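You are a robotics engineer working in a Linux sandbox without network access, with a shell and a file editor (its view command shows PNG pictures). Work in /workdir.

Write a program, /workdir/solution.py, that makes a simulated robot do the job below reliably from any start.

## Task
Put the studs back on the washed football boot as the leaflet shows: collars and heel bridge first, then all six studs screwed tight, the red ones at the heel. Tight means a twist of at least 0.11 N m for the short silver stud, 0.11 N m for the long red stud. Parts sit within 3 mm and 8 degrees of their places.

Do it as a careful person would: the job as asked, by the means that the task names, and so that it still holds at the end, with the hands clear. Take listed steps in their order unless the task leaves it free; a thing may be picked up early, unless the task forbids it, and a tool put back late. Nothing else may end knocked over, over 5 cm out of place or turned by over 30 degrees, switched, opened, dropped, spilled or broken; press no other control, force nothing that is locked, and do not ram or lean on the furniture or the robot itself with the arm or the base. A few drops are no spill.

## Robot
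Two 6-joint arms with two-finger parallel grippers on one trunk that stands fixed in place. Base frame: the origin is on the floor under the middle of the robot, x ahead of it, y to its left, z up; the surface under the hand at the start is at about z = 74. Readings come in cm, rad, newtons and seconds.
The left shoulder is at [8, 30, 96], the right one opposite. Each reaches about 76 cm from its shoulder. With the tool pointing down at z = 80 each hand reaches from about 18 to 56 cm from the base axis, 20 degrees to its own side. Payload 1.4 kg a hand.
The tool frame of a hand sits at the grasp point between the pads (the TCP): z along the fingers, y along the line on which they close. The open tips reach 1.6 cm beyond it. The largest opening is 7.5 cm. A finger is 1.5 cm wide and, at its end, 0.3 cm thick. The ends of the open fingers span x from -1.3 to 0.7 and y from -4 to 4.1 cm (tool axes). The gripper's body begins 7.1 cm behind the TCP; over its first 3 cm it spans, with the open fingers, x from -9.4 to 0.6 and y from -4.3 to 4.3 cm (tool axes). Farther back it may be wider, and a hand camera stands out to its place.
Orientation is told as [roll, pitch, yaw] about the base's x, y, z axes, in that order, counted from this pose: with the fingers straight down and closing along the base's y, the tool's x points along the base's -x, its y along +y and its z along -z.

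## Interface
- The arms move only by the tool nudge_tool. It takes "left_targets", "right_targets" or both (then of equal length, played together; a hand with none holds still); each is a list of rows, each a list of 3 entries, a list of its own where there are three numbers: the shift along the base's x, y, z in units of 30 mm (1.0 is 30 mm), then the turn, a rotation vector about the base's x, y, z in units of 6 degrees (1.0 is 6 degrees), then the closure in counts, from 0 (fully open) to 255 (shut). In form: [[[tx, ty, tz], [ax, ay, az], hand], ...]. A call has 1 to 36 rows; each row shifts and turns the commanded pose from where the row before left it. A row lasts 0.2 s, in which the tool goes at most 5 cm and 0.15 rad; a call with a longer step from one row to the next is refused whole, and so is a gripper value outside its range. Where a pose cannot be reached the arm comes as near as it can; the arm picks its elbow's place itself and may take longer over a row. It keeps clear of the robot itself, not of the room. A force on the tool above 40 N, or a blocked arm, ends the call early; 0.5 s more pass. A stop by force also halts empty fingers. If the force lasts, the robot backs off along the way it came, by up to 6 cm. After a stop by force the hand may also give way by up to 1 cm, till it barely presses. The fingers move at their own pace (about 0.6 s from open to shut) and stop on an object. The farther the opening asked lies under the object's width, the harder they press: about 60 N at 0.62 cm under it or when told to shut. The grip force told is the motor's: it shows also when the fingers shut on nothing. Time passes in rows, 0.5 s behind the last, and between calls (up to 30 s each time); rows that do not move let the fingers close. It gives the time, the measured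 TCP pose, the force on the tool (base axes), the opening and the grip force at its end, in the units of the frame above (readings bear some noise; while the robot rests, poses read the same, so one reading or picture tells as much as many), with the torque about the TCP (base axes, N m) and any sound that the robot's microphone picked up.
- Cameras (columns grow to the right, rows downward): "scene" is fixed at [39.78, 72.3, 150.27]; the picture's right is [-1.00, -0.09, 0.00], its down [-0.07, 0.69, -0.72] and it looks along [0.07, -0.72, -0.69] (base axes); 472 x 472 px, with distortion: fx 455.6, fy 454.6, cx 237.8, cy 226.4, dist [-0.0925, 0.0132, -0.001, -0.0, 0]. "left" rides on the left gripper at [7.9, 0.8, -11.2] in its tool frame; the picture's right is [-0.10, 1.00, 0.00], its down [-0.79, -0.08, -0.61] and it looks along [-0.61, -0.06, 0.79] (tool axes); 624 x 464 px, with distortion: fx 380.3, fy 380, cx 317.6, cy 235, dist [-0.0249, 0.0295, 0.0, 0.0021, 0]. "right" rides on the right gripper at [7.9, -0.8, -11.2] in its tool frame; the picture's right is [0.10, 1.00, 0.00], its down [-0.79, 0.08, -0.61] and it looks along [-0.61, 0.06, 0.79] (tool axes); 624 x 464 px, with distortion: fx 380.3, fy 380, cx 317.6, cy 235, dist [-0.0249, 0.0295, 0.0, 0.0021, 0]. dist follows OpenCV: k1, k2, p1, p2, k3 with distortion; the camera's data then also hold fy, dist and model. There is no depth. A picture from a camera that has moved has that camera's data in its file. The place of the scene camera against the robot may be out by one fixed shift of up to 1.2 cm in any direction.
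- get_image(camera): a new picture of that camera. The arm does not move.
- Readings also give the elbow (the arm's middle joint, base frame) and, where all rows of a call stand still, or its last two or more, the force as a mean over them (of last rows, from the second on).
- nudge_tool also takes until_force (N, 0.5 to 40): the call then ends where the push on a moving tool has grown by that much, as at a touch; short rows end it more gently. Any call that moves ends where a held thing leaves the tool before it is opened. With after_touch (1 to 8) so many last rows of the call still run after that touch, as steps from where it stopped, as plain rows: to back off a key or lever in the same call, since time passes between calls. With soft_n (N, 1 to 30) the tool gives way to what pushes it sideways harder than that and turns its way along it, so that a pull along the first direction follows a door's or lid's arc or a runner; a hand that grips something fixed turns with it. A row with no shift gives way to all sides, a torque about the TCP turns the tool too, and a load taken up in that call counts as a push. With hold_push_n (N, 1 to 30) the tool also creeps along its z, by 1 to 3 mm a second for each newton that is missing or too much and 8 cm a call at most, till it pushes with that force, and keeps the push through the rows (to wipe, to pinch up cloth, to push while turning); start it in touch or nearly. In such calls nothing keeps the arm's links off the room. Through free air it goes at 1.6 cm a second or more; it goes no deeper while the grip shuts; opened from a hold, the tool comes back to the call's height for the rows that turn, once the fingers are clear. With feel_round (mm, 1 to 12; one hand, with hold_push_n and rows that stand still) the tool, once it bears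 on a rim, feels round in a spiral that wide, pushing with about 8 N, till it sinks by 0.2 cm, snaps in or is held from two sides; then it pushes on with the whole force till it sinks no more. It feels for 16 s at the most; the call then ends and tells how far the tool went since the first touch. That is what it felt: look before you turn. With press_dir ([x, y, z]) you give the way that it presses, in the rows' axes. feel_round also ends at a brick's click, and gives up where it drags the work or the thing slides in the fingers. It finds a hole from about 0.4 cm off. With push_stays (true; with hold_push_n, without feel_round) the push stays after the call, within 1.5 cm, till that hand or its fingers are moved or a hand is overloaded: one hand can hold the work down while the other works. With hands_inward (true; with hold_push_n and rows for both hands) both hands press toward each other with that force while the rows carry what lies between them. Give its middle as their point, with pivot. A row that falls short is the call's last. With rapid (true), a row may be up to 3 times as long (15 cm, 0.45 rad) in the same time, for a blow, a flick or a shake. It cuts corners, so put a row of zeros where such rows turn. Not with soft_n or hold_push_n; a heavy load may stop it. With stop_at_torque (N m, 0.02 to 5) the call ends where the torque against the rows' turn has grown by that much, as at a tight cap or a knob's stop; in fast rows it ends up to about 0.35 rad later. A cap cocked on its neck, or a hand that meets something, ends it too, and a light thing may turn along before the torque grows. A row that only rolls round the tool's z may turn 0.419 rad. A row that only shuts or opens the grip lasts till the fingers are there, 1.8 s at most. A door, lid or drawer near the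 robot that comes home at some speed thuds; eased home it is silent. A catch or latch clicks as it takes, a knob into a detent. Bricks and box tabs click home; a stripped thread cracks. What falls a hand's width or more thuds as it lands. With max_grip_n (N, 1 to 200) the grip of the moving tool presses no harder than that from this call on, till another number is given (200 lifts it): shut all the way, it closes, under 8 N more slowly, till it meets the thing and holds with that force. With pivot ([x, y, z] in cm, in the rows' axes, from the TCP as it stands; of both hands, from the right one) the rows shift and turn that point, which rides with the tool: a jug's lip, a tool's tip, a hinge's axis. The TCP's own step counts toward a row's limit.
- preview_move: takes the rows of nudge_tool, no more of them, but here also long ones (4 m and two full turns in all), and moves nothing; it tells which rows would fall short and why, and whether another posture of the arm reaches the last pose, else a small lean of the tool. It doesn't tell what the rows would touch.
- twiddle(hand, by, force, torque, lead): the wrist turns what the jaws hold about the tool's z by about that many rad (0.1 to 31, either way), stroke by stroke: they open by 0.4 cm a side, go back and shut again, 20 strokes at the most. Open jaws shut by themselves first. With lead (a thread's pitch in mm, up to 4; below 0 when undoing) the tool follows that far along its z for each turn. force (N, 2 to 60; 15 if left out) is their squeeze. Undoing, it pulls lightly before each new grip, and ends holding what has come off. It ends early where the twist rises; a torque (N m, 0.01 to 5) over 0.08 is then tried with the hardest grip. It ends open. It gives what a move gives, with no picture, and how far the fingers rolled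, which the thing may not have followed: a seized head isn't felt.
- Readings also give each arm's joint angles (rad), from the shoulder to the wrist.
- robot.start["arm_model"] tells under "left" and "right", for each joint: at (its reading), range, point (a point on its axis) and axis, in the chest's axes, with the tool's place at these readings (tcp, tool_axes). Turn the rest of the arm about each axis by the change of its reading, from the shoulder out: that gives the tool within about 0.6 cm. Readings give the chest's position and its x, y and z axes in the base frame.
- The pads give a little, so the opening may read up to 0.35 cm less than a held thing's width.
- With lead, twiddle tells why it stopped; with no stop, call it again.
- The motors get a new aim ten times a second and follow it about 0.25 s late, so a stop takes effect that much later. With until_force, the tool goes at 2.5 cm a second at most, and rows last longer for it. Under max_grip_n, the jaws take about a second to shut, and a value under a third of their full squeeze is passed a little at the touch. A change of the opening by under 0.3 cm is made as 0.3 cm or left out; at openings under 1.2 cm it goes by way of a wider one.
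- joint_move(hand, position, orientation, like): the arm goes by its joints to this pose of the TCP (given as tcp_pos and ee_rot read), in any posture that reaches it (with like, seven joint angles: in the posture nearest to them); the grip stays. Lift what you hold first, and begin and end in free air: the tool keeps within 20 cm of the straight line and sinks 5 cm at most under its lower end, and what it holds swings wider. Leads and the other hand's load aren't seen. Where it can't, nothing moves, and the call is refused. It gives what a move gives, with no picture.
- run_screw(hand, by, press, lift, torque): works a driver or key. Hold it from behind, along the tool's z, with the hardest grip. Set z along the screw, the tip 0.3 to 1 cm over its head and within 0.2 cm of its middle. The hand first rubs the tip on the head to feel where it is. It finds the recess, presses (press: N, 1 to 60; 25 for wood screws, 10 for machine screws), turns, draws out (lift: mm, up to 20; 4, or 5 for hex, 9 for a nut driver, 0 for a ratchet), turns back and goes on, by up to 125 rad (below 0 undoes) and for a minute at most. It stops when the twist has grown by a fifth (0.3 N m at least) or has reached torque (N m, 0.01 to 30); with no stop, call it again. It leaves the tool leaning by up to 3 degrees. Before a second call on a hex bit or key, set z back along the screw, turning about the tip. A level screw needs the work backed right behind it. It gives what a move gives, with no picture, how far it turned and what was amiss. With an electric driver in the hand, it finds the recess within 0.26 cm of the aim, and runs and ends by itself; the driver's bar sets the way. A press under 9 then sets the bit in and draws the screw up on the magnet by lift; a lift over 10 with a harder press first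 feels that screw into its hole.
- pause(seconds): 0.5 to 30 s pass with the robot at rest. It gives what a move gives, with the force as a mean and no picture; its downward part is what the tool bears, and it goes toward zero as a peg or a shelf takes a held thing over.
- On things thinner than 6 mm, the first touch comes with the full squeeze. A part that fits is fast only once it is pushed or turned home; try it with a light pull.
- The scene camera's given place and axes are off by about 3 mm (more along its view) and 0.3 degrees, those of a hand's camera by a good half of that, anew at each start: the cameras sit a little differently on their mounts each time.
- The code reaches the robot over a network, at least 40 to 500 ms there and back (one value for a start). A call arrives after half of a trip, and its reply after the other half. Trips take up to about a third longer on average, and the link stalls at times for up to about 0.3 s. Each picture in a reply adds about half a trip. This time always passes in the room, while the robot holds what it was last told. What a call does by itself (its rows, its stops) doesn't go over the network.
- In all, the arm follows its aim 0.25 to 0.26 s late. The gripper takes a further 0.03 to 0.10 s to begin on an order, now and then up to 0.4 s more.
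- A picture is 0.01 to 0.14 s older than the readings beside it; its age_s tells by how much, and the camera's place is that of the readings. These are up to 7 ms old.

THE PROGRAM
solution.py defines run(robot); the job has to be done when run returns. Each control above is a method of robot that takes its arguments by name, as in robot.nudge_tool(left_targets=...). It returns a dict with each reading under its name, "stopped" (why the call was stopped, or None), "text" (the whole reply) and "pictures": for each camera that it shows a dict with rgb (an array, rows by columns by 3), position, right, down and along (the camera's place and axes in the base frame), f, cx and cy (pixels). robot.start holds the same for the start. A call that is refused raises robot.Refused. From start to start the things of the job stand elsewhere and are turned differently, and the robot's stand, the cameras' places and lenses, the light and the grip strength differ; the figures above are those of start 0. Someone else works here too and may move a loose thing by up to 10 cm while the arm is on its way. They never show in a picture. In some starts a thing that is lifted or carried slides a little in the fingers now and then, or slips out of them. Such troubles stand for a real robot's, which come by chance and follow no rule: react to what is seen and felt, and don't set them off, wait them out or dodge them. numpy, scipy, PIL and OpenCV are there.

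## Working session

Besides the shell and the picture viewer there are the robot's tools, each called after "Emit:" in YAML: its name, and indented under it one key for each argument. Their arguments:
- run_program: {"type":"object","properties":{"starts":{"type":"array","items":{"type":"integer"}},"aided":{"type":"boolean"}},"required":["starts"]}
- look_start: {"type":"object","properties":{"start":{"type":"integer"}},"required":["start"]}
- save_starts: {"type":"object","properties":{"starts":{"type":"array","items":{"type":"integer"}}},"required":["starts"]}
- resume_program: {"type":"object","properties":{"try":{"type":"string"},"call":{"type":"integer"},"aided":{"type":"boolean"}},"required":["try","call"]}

Start 0 reads:
time_s: 0.0
left_tcp_pos: [39.68, 30.2, 88.35]
left_ee_rot: [0.005, 0.005, 0.0]
left_force: [-0.1, 0.5, 0.4]
left_torque: [0.0, 0.01, -0.02]
left_gripper_width: 7.5
left_grip_force: 0.0
left_joint angles: [-0.003, 0.473, 0.0, 1.625, 1.049, 1.576, -0.002]
left_elbow: [19.99, 29.99, 119.49]
right_tcp_pos: [39.69, -30.15, 88.35]
right_ee_rot: [-0.004, 0.005, 0.0]
right_force: [-0.2, -0.1, -0.9]
right_torque: [0.02, 0.01, 0.02]
right_gripper_width: 7.5
right_grip_force: 0.0
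right_joint angles: [-0.003, 0.475, 0.0, 1.625, 1.049, 1.574, -0.002]
right_elbow: [20.01, -30.01, 119.52]
chest position: [-0.02, 0.02, 96.02]
chest axes: [[1.0, 0.0, 0.0], [0.0, 1.0, 0.0], [0.0, 0.0, 1.0]]
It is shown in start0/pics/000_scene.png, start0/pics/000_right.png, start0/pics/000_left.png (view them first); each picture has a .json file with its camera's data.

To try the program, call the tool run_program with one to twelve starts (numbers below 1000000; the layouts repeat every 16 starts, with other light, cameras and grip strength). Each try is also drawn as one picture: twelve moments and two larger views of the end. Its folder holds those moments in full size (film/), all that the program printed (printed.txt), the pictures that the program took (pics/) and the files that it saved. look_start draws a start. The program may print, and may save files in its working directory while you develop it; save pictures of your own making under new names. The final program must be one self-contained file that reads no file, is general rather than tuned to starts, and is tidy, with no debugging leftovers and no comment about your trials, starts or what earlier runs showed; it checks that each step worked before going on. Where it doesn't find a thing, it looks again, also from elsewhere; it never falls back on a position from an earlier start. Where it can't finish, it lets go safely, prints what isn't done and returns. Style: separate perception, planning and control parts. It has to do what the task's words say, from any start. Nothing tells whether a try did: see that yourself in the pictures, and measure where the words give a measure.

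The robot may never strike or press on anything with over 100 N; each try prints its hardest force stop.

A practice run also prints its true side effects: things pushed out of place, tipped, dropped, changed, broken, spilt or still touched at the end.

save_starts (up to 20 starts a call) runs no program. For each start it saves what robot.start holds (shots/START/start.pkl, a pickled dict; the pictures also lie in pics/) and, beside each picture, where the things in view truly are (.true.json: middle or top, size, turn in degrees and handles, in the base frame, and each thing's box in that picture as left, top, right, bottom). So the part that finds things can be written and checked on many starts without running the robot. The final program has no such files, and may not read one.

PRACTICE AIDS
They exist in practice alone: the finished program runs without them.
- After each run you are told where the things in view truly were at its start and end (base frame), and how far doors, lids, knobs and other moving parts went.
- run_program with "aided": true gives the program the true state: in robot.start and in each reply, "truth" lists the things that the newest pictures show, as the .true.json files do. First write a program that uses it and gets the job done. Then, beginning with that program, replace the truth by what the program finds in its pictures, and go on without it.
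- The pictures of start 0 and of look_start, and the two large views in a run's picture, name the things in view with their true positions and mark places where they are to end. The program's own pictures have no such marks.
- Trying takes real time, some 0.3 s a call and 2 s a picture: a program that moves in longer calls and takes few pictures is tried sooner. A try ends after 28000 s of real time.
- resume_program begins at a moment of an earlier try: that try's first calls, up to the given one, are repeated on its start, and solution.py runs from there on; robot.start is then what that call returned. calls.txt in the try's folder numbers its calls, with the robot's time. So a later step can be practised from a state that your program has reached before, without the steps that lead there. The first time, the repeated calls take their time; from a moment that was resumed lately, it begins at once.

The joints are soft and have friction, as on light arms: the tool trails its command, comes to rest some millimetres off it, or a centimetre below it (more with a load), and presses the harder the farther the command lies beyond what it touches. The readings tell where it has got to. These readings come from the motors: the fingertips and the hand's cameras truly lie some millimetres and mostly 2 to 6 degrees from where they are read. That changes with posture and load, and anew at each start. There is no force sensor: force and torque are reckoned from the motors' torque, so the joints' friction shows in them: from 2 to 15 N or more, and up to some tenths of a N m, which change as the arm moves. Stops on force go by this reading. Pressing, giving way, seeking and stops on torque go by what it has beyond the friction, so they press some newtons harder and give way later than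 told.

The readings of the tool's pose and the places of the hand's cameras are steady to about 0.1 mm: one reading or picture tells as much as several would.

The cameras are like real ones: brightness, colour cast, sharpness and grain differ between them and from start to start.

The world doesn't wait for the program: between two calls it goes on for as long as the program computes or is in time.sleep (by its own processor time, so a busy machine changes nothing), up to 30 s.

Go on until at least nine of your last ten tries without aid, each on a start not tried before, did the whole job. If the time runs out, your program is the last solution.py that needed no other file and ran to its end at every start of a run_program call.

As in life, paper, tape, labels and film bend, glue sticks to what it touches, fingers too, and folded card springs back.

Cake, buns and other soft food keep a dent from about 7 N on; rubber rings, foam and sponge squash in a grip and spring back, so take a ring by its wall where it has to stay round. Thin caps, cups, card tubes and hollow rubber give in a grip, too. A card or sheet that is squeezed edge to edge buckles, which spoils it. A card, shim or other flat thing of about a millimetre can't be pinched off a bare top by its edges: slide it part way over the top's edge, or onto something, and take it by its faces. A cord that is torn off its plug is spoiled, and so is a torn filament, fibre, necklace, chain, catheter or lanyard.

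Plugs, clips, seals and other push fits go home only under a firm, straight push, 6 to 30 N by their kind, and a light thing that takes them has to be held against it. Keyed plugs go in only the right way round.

```bash
cd /workdir; ls -laR . | head -50; for f in start0/pics/*.json; do echo $f; cat $f; echo; done; nproc; free -g; python3 -c "import cv2, scipy, numpy; print(cv2.__version__, scipy.__version__, numpy.__version__)"; pip list 2>/dev/null
```

```text
.:
total 16
drwxr-xr-x  4 agent agent 4096 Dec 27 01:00 .
drwxr-xr-x 22 root  root  4096 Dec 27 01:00 ..
drwxr-xr-x  2 agent agent 4096 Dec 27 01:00 pics
drwxr-xr-x  3 agent agent 4096 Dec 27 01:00 start0

./pics:
total 8
drwxr-xr-x 2 agent agent 4096 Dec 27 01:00 .
drwxr-xr-x 4 agent agent 4096 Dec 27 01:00 ..

./start0:
total 12
drwxr-xr-x 3 agent agent 4096 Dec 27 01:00 .
drwxr-xr-x 4 agent agent 4096 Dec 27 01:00 ..
drwxr-xr-x 2 agent agent 4096 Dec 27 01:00 pics

./start0/pics:
total 896
drwxr-xr-x 2 agent agent   4096 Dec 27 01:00 .
drwxr-xr-x 3 agent agent   4096 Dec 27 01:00 ..
-rw-r--r-- 1 agent agent    270 Jan  1  1970 000_left.json
-rw-r--r-- 1 agent agent 279459 Jan  1  1970 000_left.png
-rw-r--r-- 1 agent agent    269 Jan  1  1970 000_right.json
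-rw-r--r-- 1 agent agent 320929 Jan  1  1970 000_right.png
-rw-r--r-- 1 agent agent    272 Jan  1  1970 000_scene.json
-rw-r--r-- 1 agent agent 287650 Jan  1  1970 000_scene.png
start0/pics/000_left.json
{"position": [31.85, 30.88, 99.63], "right": [0.0974, 0.9953, 0.004], "down": [0.7908, -0.0798, 0.6069], "along": [0.6044, -0.0559, -0.7948], "f": 380.3, "cx": 317.6, "cy": 235.0, "fy": 380.0, "dist": [-0.0249, 0.0295, 0.0, 0.0021, 0], "model": "radial", "age_s": 0.029}
start0/pics/000_right.json
{"position": [31.94, -30.9, 99.66], "right": [-0.096, 0.9954, -0.003], "down": [0.7913, 0.0781, 0.6065], "along": [0.6038, 0.0559, -0.7952], "f": 380.3, "cx": 317.6, "cy": 235.0, "fy": 380.0, "dist": [-0.0249, 0.0295, 0.0, 0.0021, 0], "model": "radial", "age_s": 0.038}
start0/pics/000_scene.json
{"position": [39.78, 72.3, 150.27], "right": [-0.9955, -0.0949, 0.0], "down": [-0.0657, 0.6893, -0.7215], "along": [0.0685, -0.7183, -0.6924], "f": 455.6, "cx": 237.8, "cy": 226.4, "fy": 454.6, "dist": [-0.0925, 0.0132, -0.001, -0.0, 0], "model": "radial", "age_s": 0.084}
2
               total        used        free      shared  buff/cache   available
Mem:               3           0           3           0           0           3
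Swap:              0           0           0
4.12.0 1.16.1 2.3.5
```

View /workdir/start0/pics/000_scene.png

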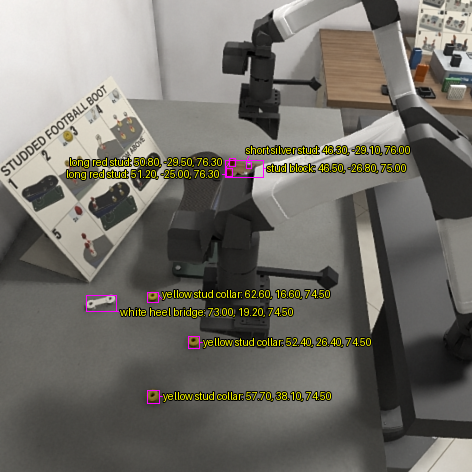

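View /workdir/start0/pics/000_right.png

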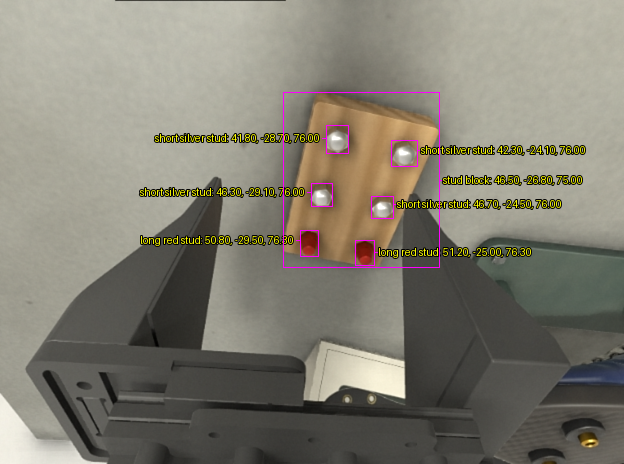

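View /workdir/start0/pics/000_left.png

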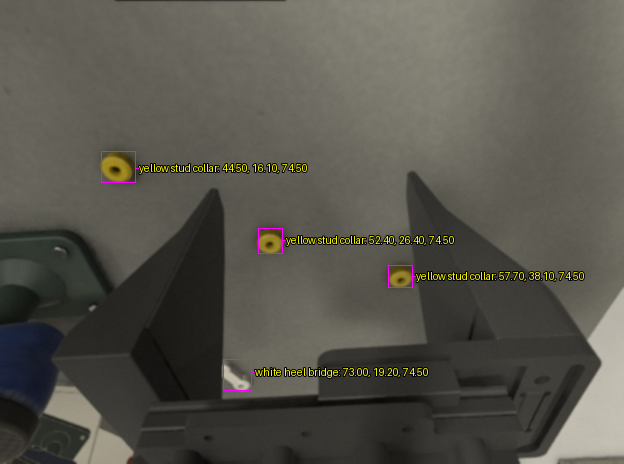

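Emit:
save_starts:
  starts: [0,1,2,3,4,5,6,7,8,9,10,11,12,13,14,15]

```text
shots/0: start.pkl, pics/000_scene.true.json, pics/000_right.true.json, pics/000_left.true.json
shots/1: start.pkl, pics/000_scene.true.json, pics/000_right.true.json, pics/000_left.true.json
shots/2: start.pkl, pics/000_scene.true.json, pics/000_right.true.json, pics/000_left.true.json
shots/3: start.pkl, pics/000_scene.true.json, pics/000_right.true.json, pics/000_left.true.json
shots/4: start.pkl, pics/000_scene.true.json, pics/000_right.true.json, pics/000_left.true.json
shots/5: start.pkl, pics/000_scene.true.json, pics/000_right.true.json, pics/000_left.true.json
shots/6: start.pkl, pics/000_scene.true.json, pics/000_right.true.json, pics/000_left.true.json
shots/7: start.pkl, pics/000_scene.true.json, pics/000_right.true.json, pics/000_left.true.json
shots/8: start.pkl, pics/000_scene.true.json, pics/000_right.true.json, pics/000_left.true.json
shots/9: start.pkl, pics/000_scene.true.json, pics/000_right.true.json, pics/000_left.true.json
shots/10: start.pkl, pics/000_scene.true.json, pics/000_right.true.json, pics/000_left.true.json
shots/11: start.pkl, pics/000_scene.true.json, pics/000_right.true.json, pics/000_left.true.json
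shots/12: start.pkl, pics/000_scene.true.json, pics/000_right.true.json, pics/000_left.true.json
shots/13: start.pkl, pics/000_scene.true.json, pics/000_right.true.json, pics/000_left.true.json
shots/14: start.pkl, pics/000_scene.true.json, pics/000_right.true.json, pics/000_left.true.json
shots/15: start.pkl, pics/000_scene.true.json, pics/000_right.true.json, pics/000_left.true.json
```

Emit:
look_start:
  start: 1

```text
time_s: 0.0
left_tcp_pos: [40.03, 29.94, 88.34]
left_ee_rot: [0.003, -0.007, -0.005]
left_force: [-0.1, 0.1, 0.6]
left_torque: [-0.02, -0.03, -0.06]
left_gripper_width: 7.5
left_grip_force: 0.1
left_joint angles: [0.003, 0.473, 0.0, 1.621, 1.038, 1.574, -0.002]
left_elbow: [19.99, 30.0, 119.5]
right_tcp_pos: [39.88, -29.97, 88.27]
right_ee_rot: [-0.004, -0.002, 0.004]
right_force: [-0.1, 0.6, -0.5]
right_torque: [0.0, 0.02, 0.0]
right_gripper_width: 7.5
right_grip_force: 0.1
right_joint angles: [0.003, 0.475, 0.0, 1.625, 1.042, 1.574, -0.002]
right_elbow: [20.02, -30.01, 119.47]
chest position: [-0.01, -0.0, 96.01]
chest axes: [[1.0, 0.0, 0.0], [0.0, 1.0, 0.0], [0.0, 0.0, 1.0]]
pictures: runs/002_start1/pics/000_scene.png, runs/002_start1/pics/000_right.png, runs/002_start1/pics/000_left.png
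```

```bash
cd /workdir; ls -R shots/0 runs; for f in shots/0/pics/*.true.json; do echo $f; cat $f; echo; done; python3 -c "
import pickle
s=pickle.load(open('shots/0/start.pkl','rb'))
for k,v in s.items():
    if k=='pictures':
        for c,p in v.items():
            print(c,{kk:(vv if kk!='rgb' else vv.shape) for kk,vv in p.items()})
    else: print(k,':',v)
"
```

```text
runs:
002_start1

runs/002_start1:
pics

runs/002_start1/pics:
000_left.json
000_left.png
000_right.json
000_right.png
000_scene.json
000_scene.png

shots/0:
pics
start.pkl

shots/0/pics:
000_left.json
000_left.png
000_left.true.json
000_right.json
000_right.png
000_right.true.json
000_scene.json
000_scene.png
000_scene.true.json
shots/0/pics/000_left.true.json
{"time_s": 0.0, "things": [{"name": "yellow stud collar", "centre": [52.4, 26.4, 74.5], "size": [2.1, 2.1, 1.0], "yaw": 75.0, "tilt": 0, "foot_top_z": [74.0, 75.0], "box": [258, 228, 282, 253]}, {"name": "yellow stud collar", "centre": [57.7, 38.1, 74.5], "size": [2.1, 2.1, 1.0], "yaw": 165.0, "tilt": 0, "foot_top_z": [74.0, 75.0], "box": [388, 265, 412, 287]}, {"name": "yellow stud collar", "centre": [44.5, 16.1, 74.5], "size": [2.1, 2.1, 1.0], "yaw": 145.0, "tilt": 0, "foot_top_z": [74.0, 75.0], "box": [101, 151, 135, 182]}, {"name": "yellow stud collar", "centre": [62.6, 16.6, 74.5], "size": [2.1, 2.1, 1.0], "yaw": -84.0, "tilt": 0, "foot_top_z": [74.0, 75.0]}, {"name": "white heel bridge", "centre": [73.0, 19.2, 74.5], "size": [2.1, 6.1, 1.0], "yaw": 116.0, "tilt": 0, "foot_top_z": [74.0, 75.0], "box": [223, 359, 251, 390]}, {"name": "short silver stud", "centre": [42.3, -24.1, 76.0], "size": [1.6, 1.4, 2.3], "yaw": -95.0, "tilt": 0, "foot_top_z": [74.9, 77.2]}, {"name": "short silver stud", "centre": [41.8, -28.7, 76.0], "size": [1.6,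 1.4, 2.3], "yaw": -78.0, "tilt": 0, "foot_top_z": [74.9, 77.2]}, {"name": "short silver stud", "centre": [46.7, -24.5, 76.0], "size": [1.6, 1.4, 2.3], "yaw": -61.0, "tilt": 0, "foot_top_z": [74.9, 77.2]}, {"name": "short silver stud", "centre": [46.3, -29.1, 76.0], "size": [1.6, 1.4, 2.3], "yaw": -44.0, "tilt": 0, "foot_top_z": [74.9, 77.2]}, {"name": "long red stud", "centre": [51.2, -25.0, 76.3], "size": [1.6, 1.4, 2.8], "yaw": -27.0, "tilt": 0, "foot_top_z": [74.9, 77.7]}, {"name": "long red stud", "centre": [50.8, -29.5, 76.3], "size": [1.6, 1.4, 2.8], "yaw": -10.0, "tilt": 0, "foot_top_z": [74.9, 77.7]}, {"name": "stud block", "centre": [46.5, -26.8, 75.0], "size": [8.4, 13.0, 2.0], "yaw": -95.0, "tilt": 0, "foot_top_z": [74.0, 76.0]}]}
shots/0/pics/000_right.true.json
{"time_s": 0.0, "things": [{"name": "yellow stud collar", "centre": [52.4, 26.4, 74.5], "size": [2.1, 2.1, 1.0], "yaw": 75.0, "tilt": 0, "foot_top_z": [74.0, 75.0]}, {"name": "yellow stud collar", "centre": [57.7, 38.1, 74.5], "size": [2.1, 2.1, 1.0], "yaw": 165.0, "tilt": 0, "foot_top_z": [74.0, 75.0]}, {"name": "yellow stud collar", "centre": [44.5, 16.1, 74.5], "size": [2.1, 2.1, 1.0], "yaw": 145.0, "tilt": 0, "foot_top_z": [74.0, 75.0]}, {"name": "yellow stud collar", "centre": [62.6, 16.6, 74.5], "size": [2.1, 2.1, 1.0], "yaw": -84.0, "tilt": 0, "foot_top_z": [74.0, 75.0]}, {"name": "white heel bridge", "centre": [73.0, 19.2, 74.5], "size": [2.1, 6.1, 1.0], "yaw": 116.0, "tilt": 0, "foot_top_z": [74.0, 75.0]}, {"name": "short silver stud", "centre": [42.3, -24.1, 76.0], "size": [1.6, 1.4, 2.3], "yaw": -95.0, "tilt": 0, "foot_top_z": [74.9, 77.2], "box": [391, 140, 417, 166]}, {"name": "short silver stud", "centre": [41.8, -28.7, 76.0], "size": [1.6, 1.4, 2.3], "yaw": -78.0, "tilt": 0, "foot_top_z":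 [74.9, 77.2], "box": [326, 125, 348, 153]}, {"name": "short silver stud", "centre": [46.7, -24.5, 76.0], "size": [1.6, 1.4, 2.3], "yaw": -61.0, "tilt": 0, "foot_top_z": [74.9, 77.2], "box": [371, 196, 393, 218]}, {"name": "short silver stud", "centre": [46.3, -29.1, 76.0], "size": [1.6, 1.4, 2.3], "yaw": -44.0, "tilt": 0, "foot_top_z": [74.9, 77.2], "box": [311, 183, 332, 206]}, {"name": "long red stud", "centre": [51.2, -25.0, 76.3], "size": [1.6, 1.4, 2.8], "yaw": -27.0, "tilt": 0, "foot_top_z": [74.9, 77.7], "box": [355, 240, 374, 265]}, {"name": "long red stud", "centre": [50.8, -29.5, 76.3], "size": [1.6, 1.4, 2.8], "yaw": -10.0, "tilt": 0, "foot_top_z": [74.9, 77.7], "box": [300, 230, 318, 256]}, {"name": "stud block", "centre": [46.5, -26.8, 75.0], "size": [8.4, 13.0, 2.0], "yaw": -95.0, "tilt": 0, "foot_top_z": [74.0, 76.0], "box": [283, 92, 439, 267]}]}
shots/0/pics/000_scene.true.json
{"time_s": 0.0, "things": [{"name": "yellow stud collar", "centre": [52.4, 26.4, 74.5], "size": [2.1, 2.1, 1.0], "yaw": 75.0, "tilt": 0, "foot_top_z": [74.0, 75.0], "box": [188, 336, 199, 348]}, {"name": "yellow stud collar", "centre": [57.7, 38.1, 74.5], "size": [2.1, 2.1, 1.0], "yaw": 165.0, "tilt": 0, "foot_top_z": [74.0, 75.0], "box": [147, 390, 159, 403]}, {"name": "yellow stud collar", "centre": [44.5, 16.1, 74.5], "size": [2.1, 2.1, 1.0], "yaw": 145.0, "tilt": 0, "foot_top_z": [74.0, 75.0]}, {"name": "yellow stud collar", "centre": [62.6, 16.6, 74.5], "size": [2.1, 2.1, 1.0], "yaw": -84.0, "tilt": 0, "foot_top_z": [74.0, 75.0], "box": [147, 292, 158, 302]}, {"name": "white heel bridge", "centre": [73.0, 19.2, 74.5], "size": [2.1, 6.1, 1.0], "yaw": 116.0, "tilt": 0, "foot_top_z": [74.0, 75.0], "box": [86, 295, 116, 311]}, {"name": "short silver stud", "centre": [42.3, -24.1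, 76.0], "size": [1.6, 1.4, 2.3], "yaw": -95.0, "tilt": 0, "foot_top_z": [74.9, 77.2]}, {"name": "short silver stud", "centre": [41.8, -28.7, 76.0], "size": [1.6, 1.4, 2.3], "yaw": -78.0, "tilt": 0, "foot_top_z": [74.9, 77.2]}, {"name": "short silver stud", "centre": [46.7, -24.5, 76.0], "size": [1.6, 1.4, 2.3], "yaw": -61.0, "tilt": 0, "foot_top_z": [74.9, 77.2]}, {"name": "short silver stud", "centre": [46.3, -29.1, 76.0], "size": [1.6, 1.4, 2.3], "yaw": -44.0, "tilt": 0, "foot_top_z": [74.9, 77.2], "box": [246, 162, 251, 168]}, {"name": "long red stud", "centre": [51.2, -25.0, 76.3], "size": [1.6, 1.4, 2.8], "yaw": -27.0, "tilt": 0, "foot_top_z": [74.9, 77.7], "box": [226, 168, 232, 176]}, {"name": "long red stud", "centre": [50.8, -29.5, 76.3], "size": [1.6, 1.4, 2.8], "yaw": -10.0, "tilt": 0, "foot_top_z": [74.9, 77.7], "box": [229, 158, 235, 166]}, {"name": "stud block", "centre": [46.5, -26.8, 75.0], "size": [8.4, 13.0, 2.0], "yaw": -95.0, "tilt": 0, "foot_top_z": [74.0, 76.0], "box": [225, 160, 263, 177]}]}
stopped : None
text : time_s: 0.0
left_tcp_pos: [39.68, 30.2, 88.35]
left_ee_rot: [0.005, 0.005, 0.0]
left_force: [-0.1, 0.5, 0.4]
left_torque: [0.0, 0.01, -0.02]
left_gripper_width: 7.5
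left_grip_force: 0.0
left_joint angles: [-0.003, 0.473, 0.0, 1.625, 1.049, 1.576, -0.002]
left_elbow: [19.99, 29.99, 119.49]
right_tcp_pos: [39.69, -30.15, 88.35]
right_ee_rot: [-0.004, 0.005, 0.0]
right_force: [-0.2, -0.1, -0.9]
right_torque: [0.02, 0.01, 0.02]
right_gripper_width: 7.5
right_grip_force: 0.0
right_joint angles: [-0.003, 0.475, 0.0, 1.625, 1.049, 1.574, -0.002]
right_elbow: [20.01, -30.01, 119.52]
chest position: [-0.02, 0.02, 96.02]
chest axes: [[1.0, 0.0, 0.0], [0.0, 1.0, 0.0], [0.0, 0.0, 1.0]]
time_s : 0.0
left_tcp_pos : [39.68, 30.2, 88.35]
left_ee_rot : [0.005, 0.005, 0.0]
left_force : [-0.1, 0.5, 0.4]
left_torque : [0.0, 0.01, -0.02]
left_gripper_width : 7.5
left_grip_force : 0.0
left_joint angles : [-0.003, 0.473, 0.0, 1.625, 1.049, 1.576, -0.002]
left_elbow : [19.99, 29.99, 119.49]
right_tcp_pos : [39.69, -30.15, 88.35]
right_ee_rot : [-0.004, 0.005, 0.0]
right_force : [-0.2, -0.1, -0.9]
right_torque : [0.02, 0.01, 0.02]
right_gripper_width : 7.5
right_grip_force : 0.0
right_joint angles : [-0.003, 0.475, 0.0, 1.625, 1.049, 1.574, -0.002]
right_elbow : [20.01, -30.01, 119.52]
chest position : [-0.02, 0.02, 96.02]
chest axes : [[1.0, 0.0, 0.0], [0.0, 1.0, 0.0], [0.0, 0.0, 1.0]]
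scene {'position': array([ 39.78,  72.3 , 150.27]), 'right': array([-0.9955, -0.0949,  0.    ]), 'down': array([-0.0657,  0.6893, -0.7215]), 'along': array([ 0.0685, -0.7183, -0.6924]), 'f': 455.6, 'cx': 237.8, 'cy': 226.4, 'fy': 454.6, 'dist': array([-0.0925,  0.0132, -0.001 , -0.    ,  0.    ]), 'model': 'radial', 'age_s': 0.084, 'rgb': (472, 472, 3)}
right {'position': array([ 31.94, -30.9 ,  99.66]), 'right': array([-0.096 ,  0.9954, -0.003 ]), 'down': array([0.7913, 0.0781, 0.6065]), 'along': array([ 0.6038,  0.0559, -0.7952]), 'f': 380.3, 'cx': 317.6, 'cy': 235.0, 'fy': 380.0, 'dist': array([-0.0249,  0.0295,  0.    ,  0.0021,  0.    ]), 'model': 'radial', 'age_s': 0.038, 'rgb': (464, 624, 3)}
left {'position': array([31.85, 30.88, 99.63]), 'right': array([0.0974, 0.9953, 0.004 ]), 'down': array([ 0.7908, -0.0798,  0.6069]), 'along': array([ 0.6044, -0.0559, -0.7948]), 'f': 380.3, 'cx': 317.6, 'cy': 235.0, 'fy': 380.0, 'dist': array([-0.0249,  0.0295,  0.    ,  0.0021,  0.    ]), 'model': 'radial', 'age_s': 0.029, 'rgb': (464, 624, 3)}
arm_model : {'left': {'at': [-0.00279, 0.47316, 0.0, 1.62438, 1.04947, 1.57568, -0.00227], 'range': [[-2.58309, 3.01942], [-1.53589, 2.05949], [0.0, 0.0], [0.03491, 3.05433], [-1.53589, 1.53589], [0.03491, 3.10669], [-2.05949, 2.05949]], 'point': [[6.0, 30.0, -4.09], [8.0, 30.0, 0.0], [8.0, 30.0, 0.0], [20.03, 30.04, 23.5], [44.23, 30.11, 16.37], [48.14, 30.12, 8.95], [44.17, 30.13, 5.44]], 'axis': [[0.0, 0.0, -1.0], [-0.0028, 1.0, 0.0], [0.0, 0.0, 0.0], [-0.0028, 1.0, 0.0], [-0.0028, 1.0, 0.0], [1.0, 0.0028, -0.0055], [0.0055, -0.0048, 1.0]], 'slides': [False, False, False, False, False, False, False], 'tcp': [39.69, 30.19, -7.64], 'tool_axes': [[-1.0, -0.0006, 0.0055], [-0.0006, 1.0, 0.0048], [-0.0055, 0.0048, -1.0]]}, 'right': {'at':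 [-0.00279, 0.47386, 0.0, 1.62455, 1.04929, 1.57394, -0.00192], 'range': [[-2.58309, 3.01942], [-1.53589, 2.05949], [0.0, 0.0], [0.03491, 3.05433], [-1.53589, 1.53589], [0.03491, 3.10669], [-2.05949, 2.05949]], 'point': [[6.0, -30.0, -4.09], [8.0, -30.0, 0.0], [8.0, -30.0, 0.0], [20.05, -30.04, 23.49], [44.24, -30.1, 16.34], [48.14, -30.12, 8.92], [44.17, -30.12, 5.41]], 'axis': [[0.0, 0.0, 1.0], [0.0027, 1.0, 0.0], [0.0, 0.0, 0.0], [0.0027, 1.0, 0.0], [0.0027, 1.0, 0.0], [-1.0, 0.0027, 0.0061], [-0.0061, -0.0031, -1.0]], 'slides': [False, False, False, False, False, False, False], 'tcp': [39.69, -30.15, -7.66], 'tool_axes': [[-1.0, 0.0008, 0.0061], [0.0008, 1.0, -0.0031], [-0.0061, -0.0031, -1.0]]}}
```

```bash
cd /workdir; python3 -c "
from PIL import Image
for cam in ['scene','left','right']:
    ims=[Image.open(f'shots/{i}/pics/000_{cam}.png') for i in range(16)]
    w,h=ims[0].size
    M=Image.new('RGB',(w*4,h*4))
    for i,im in enumerate(ims): M.paste(im,((i%4)*w,(i//4)*h))
    M.save(f'pics/m_{cam}.png')
"
```

```text
(no output)
```

View /workdir/pics/m_scene.png

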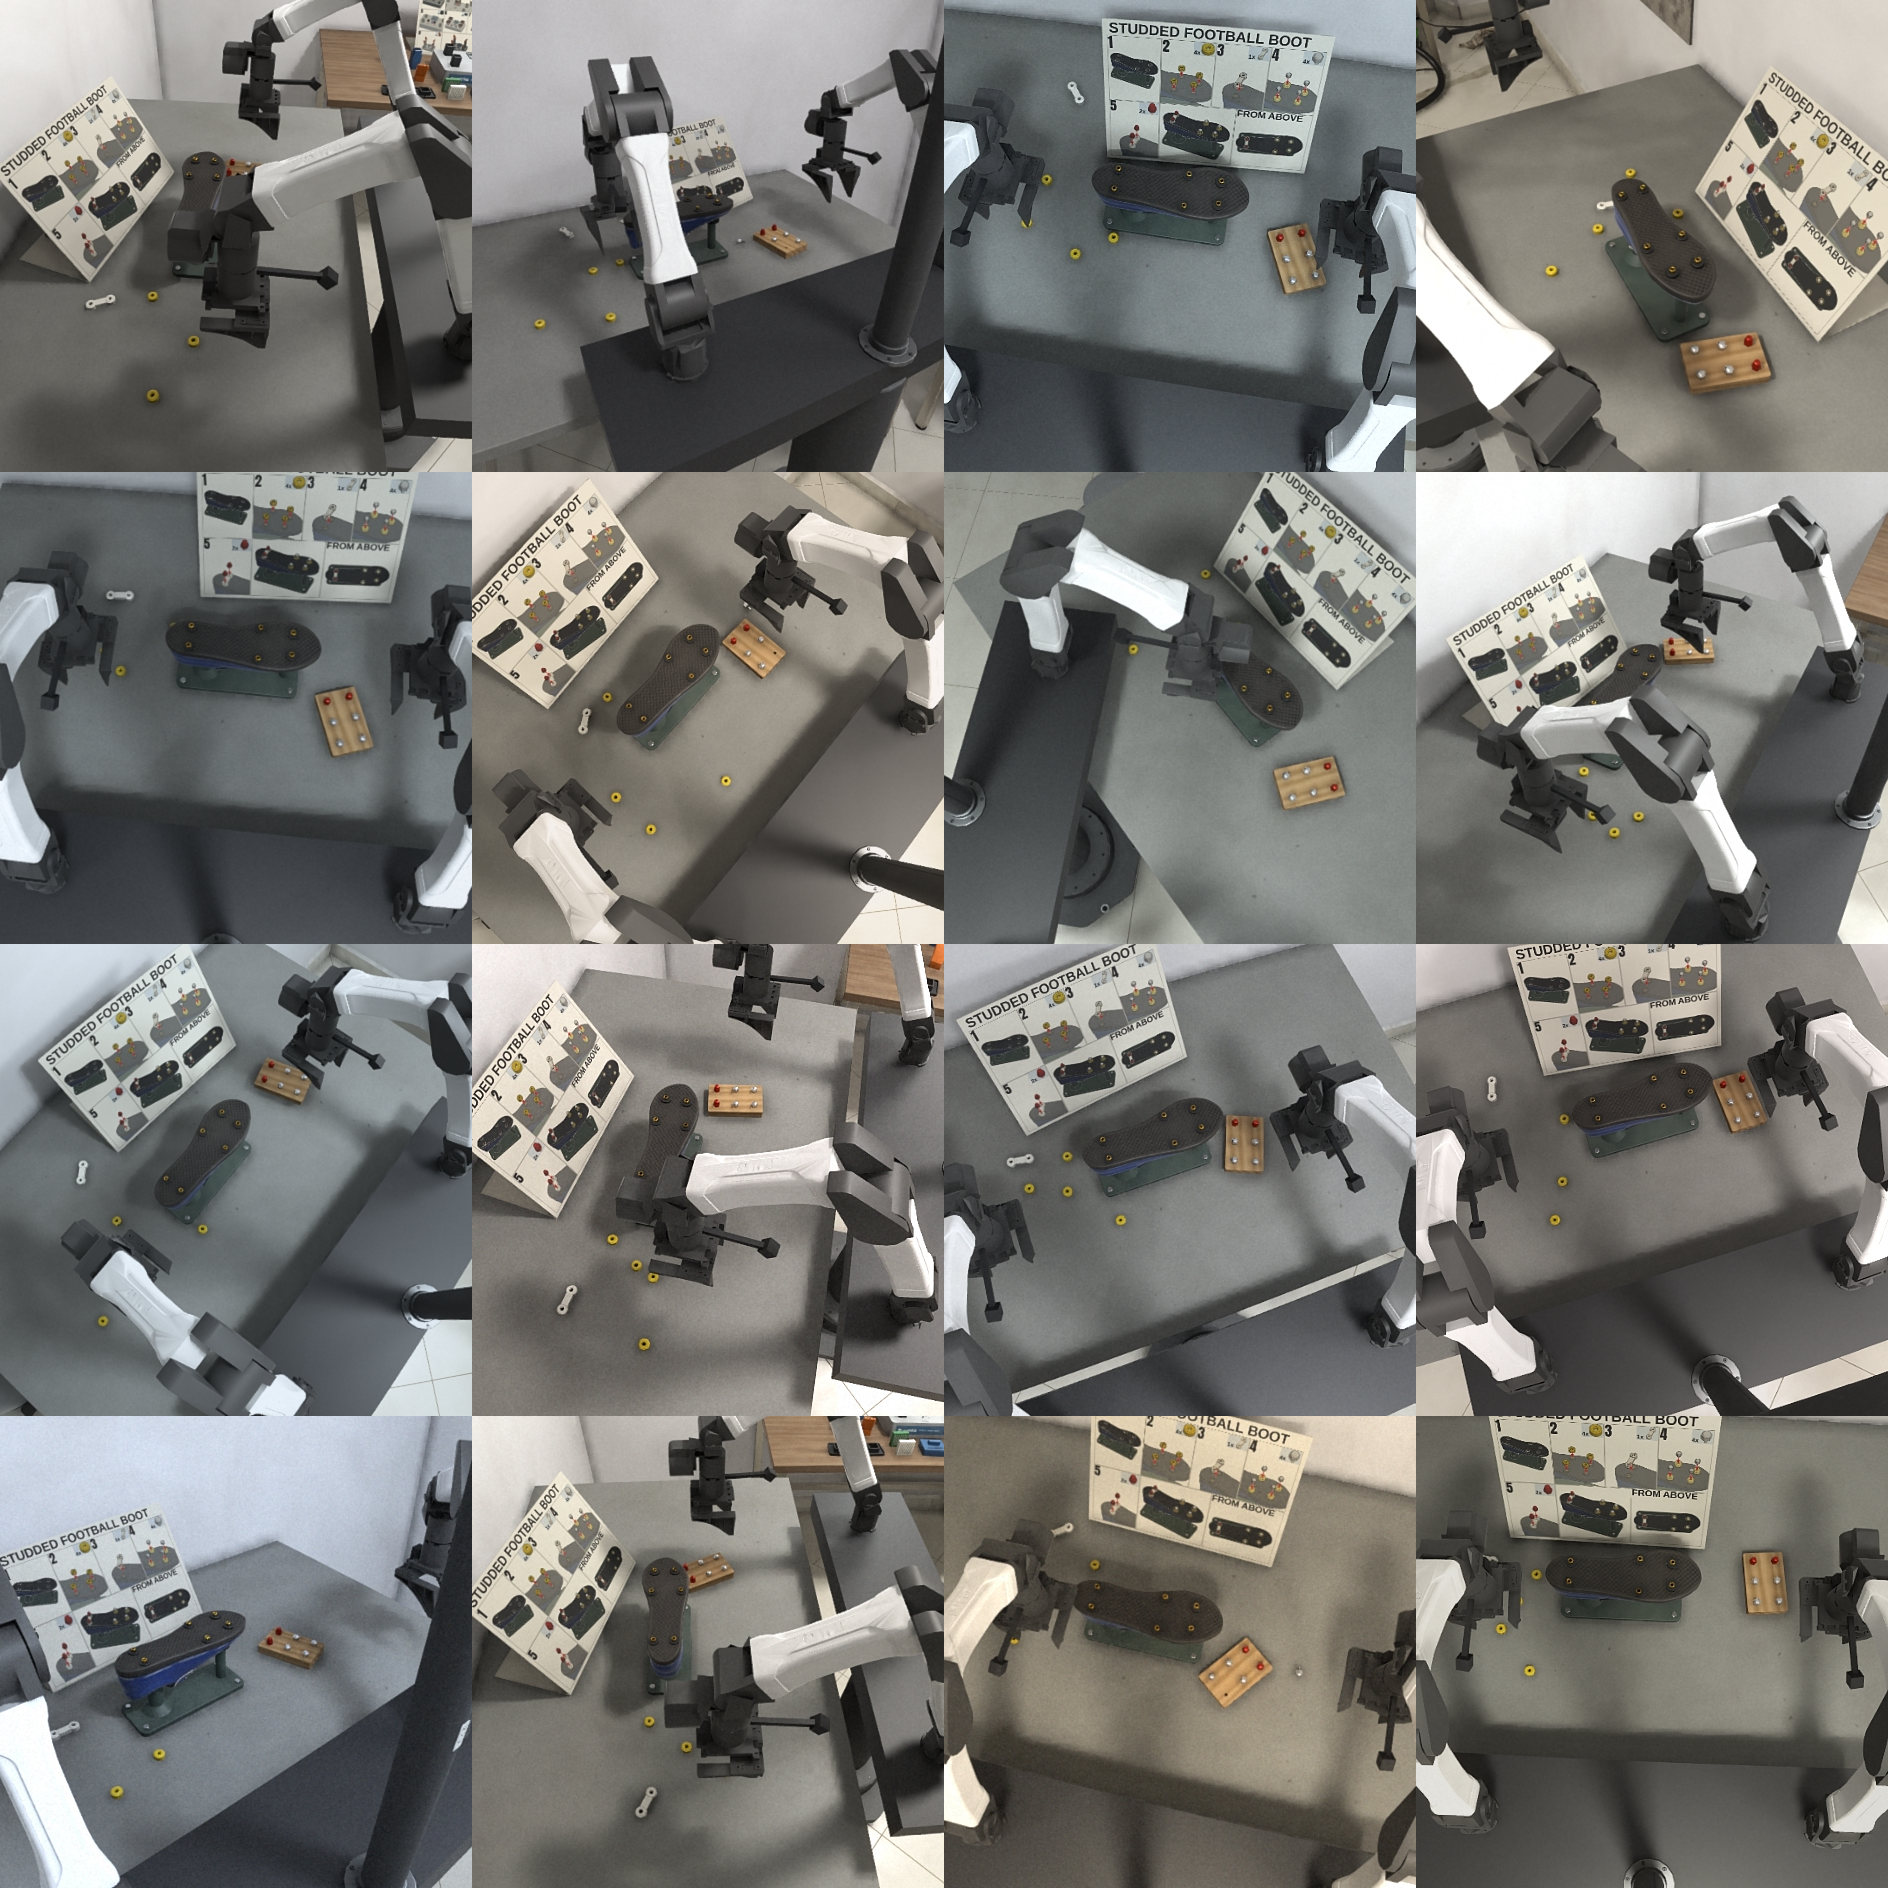

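```bash
cd /workdir; python3 -c "
import json,pickle
for i in range(16):
    t=json.load(open(f'shots/{i}/pics/000_scene.true.json'))
    s=pickle.load(open(f'shots/{i}/start.pkl','rb'))
    print('---',i,s['left_tcp_pos'],s['right_tcp_pos'],s['scene']['position'],s['chest position'])
    for th in t['things']:
        if 'silver' in th['name'] and th['tilt']==0 and abs(th['centre'][2]-76)<.1: continue
        if 'red' in th['name'] and th['tilt']==0 and abs(th['centre'][2]-76.3)<.1: continue
        print('  ',th['name'],th['centre'],th['size'],th['yaw'],th['tilt'],th['foot_top_z'],{k:v for k,v in th.items() if k not in ('name','centre','size','yaw','tilt','foot_top_z','box')} or '')
"
```

```text
Traceback (most recent call last):
  File "<string>", line 6, in <module>
    print('---',i,s['left_tcp_pos'],s['right_tcp_pos'],s['scene']['position'],s['chest position'])
                                                       ~^^^^^^^^^
KeyError: 'scene'
```

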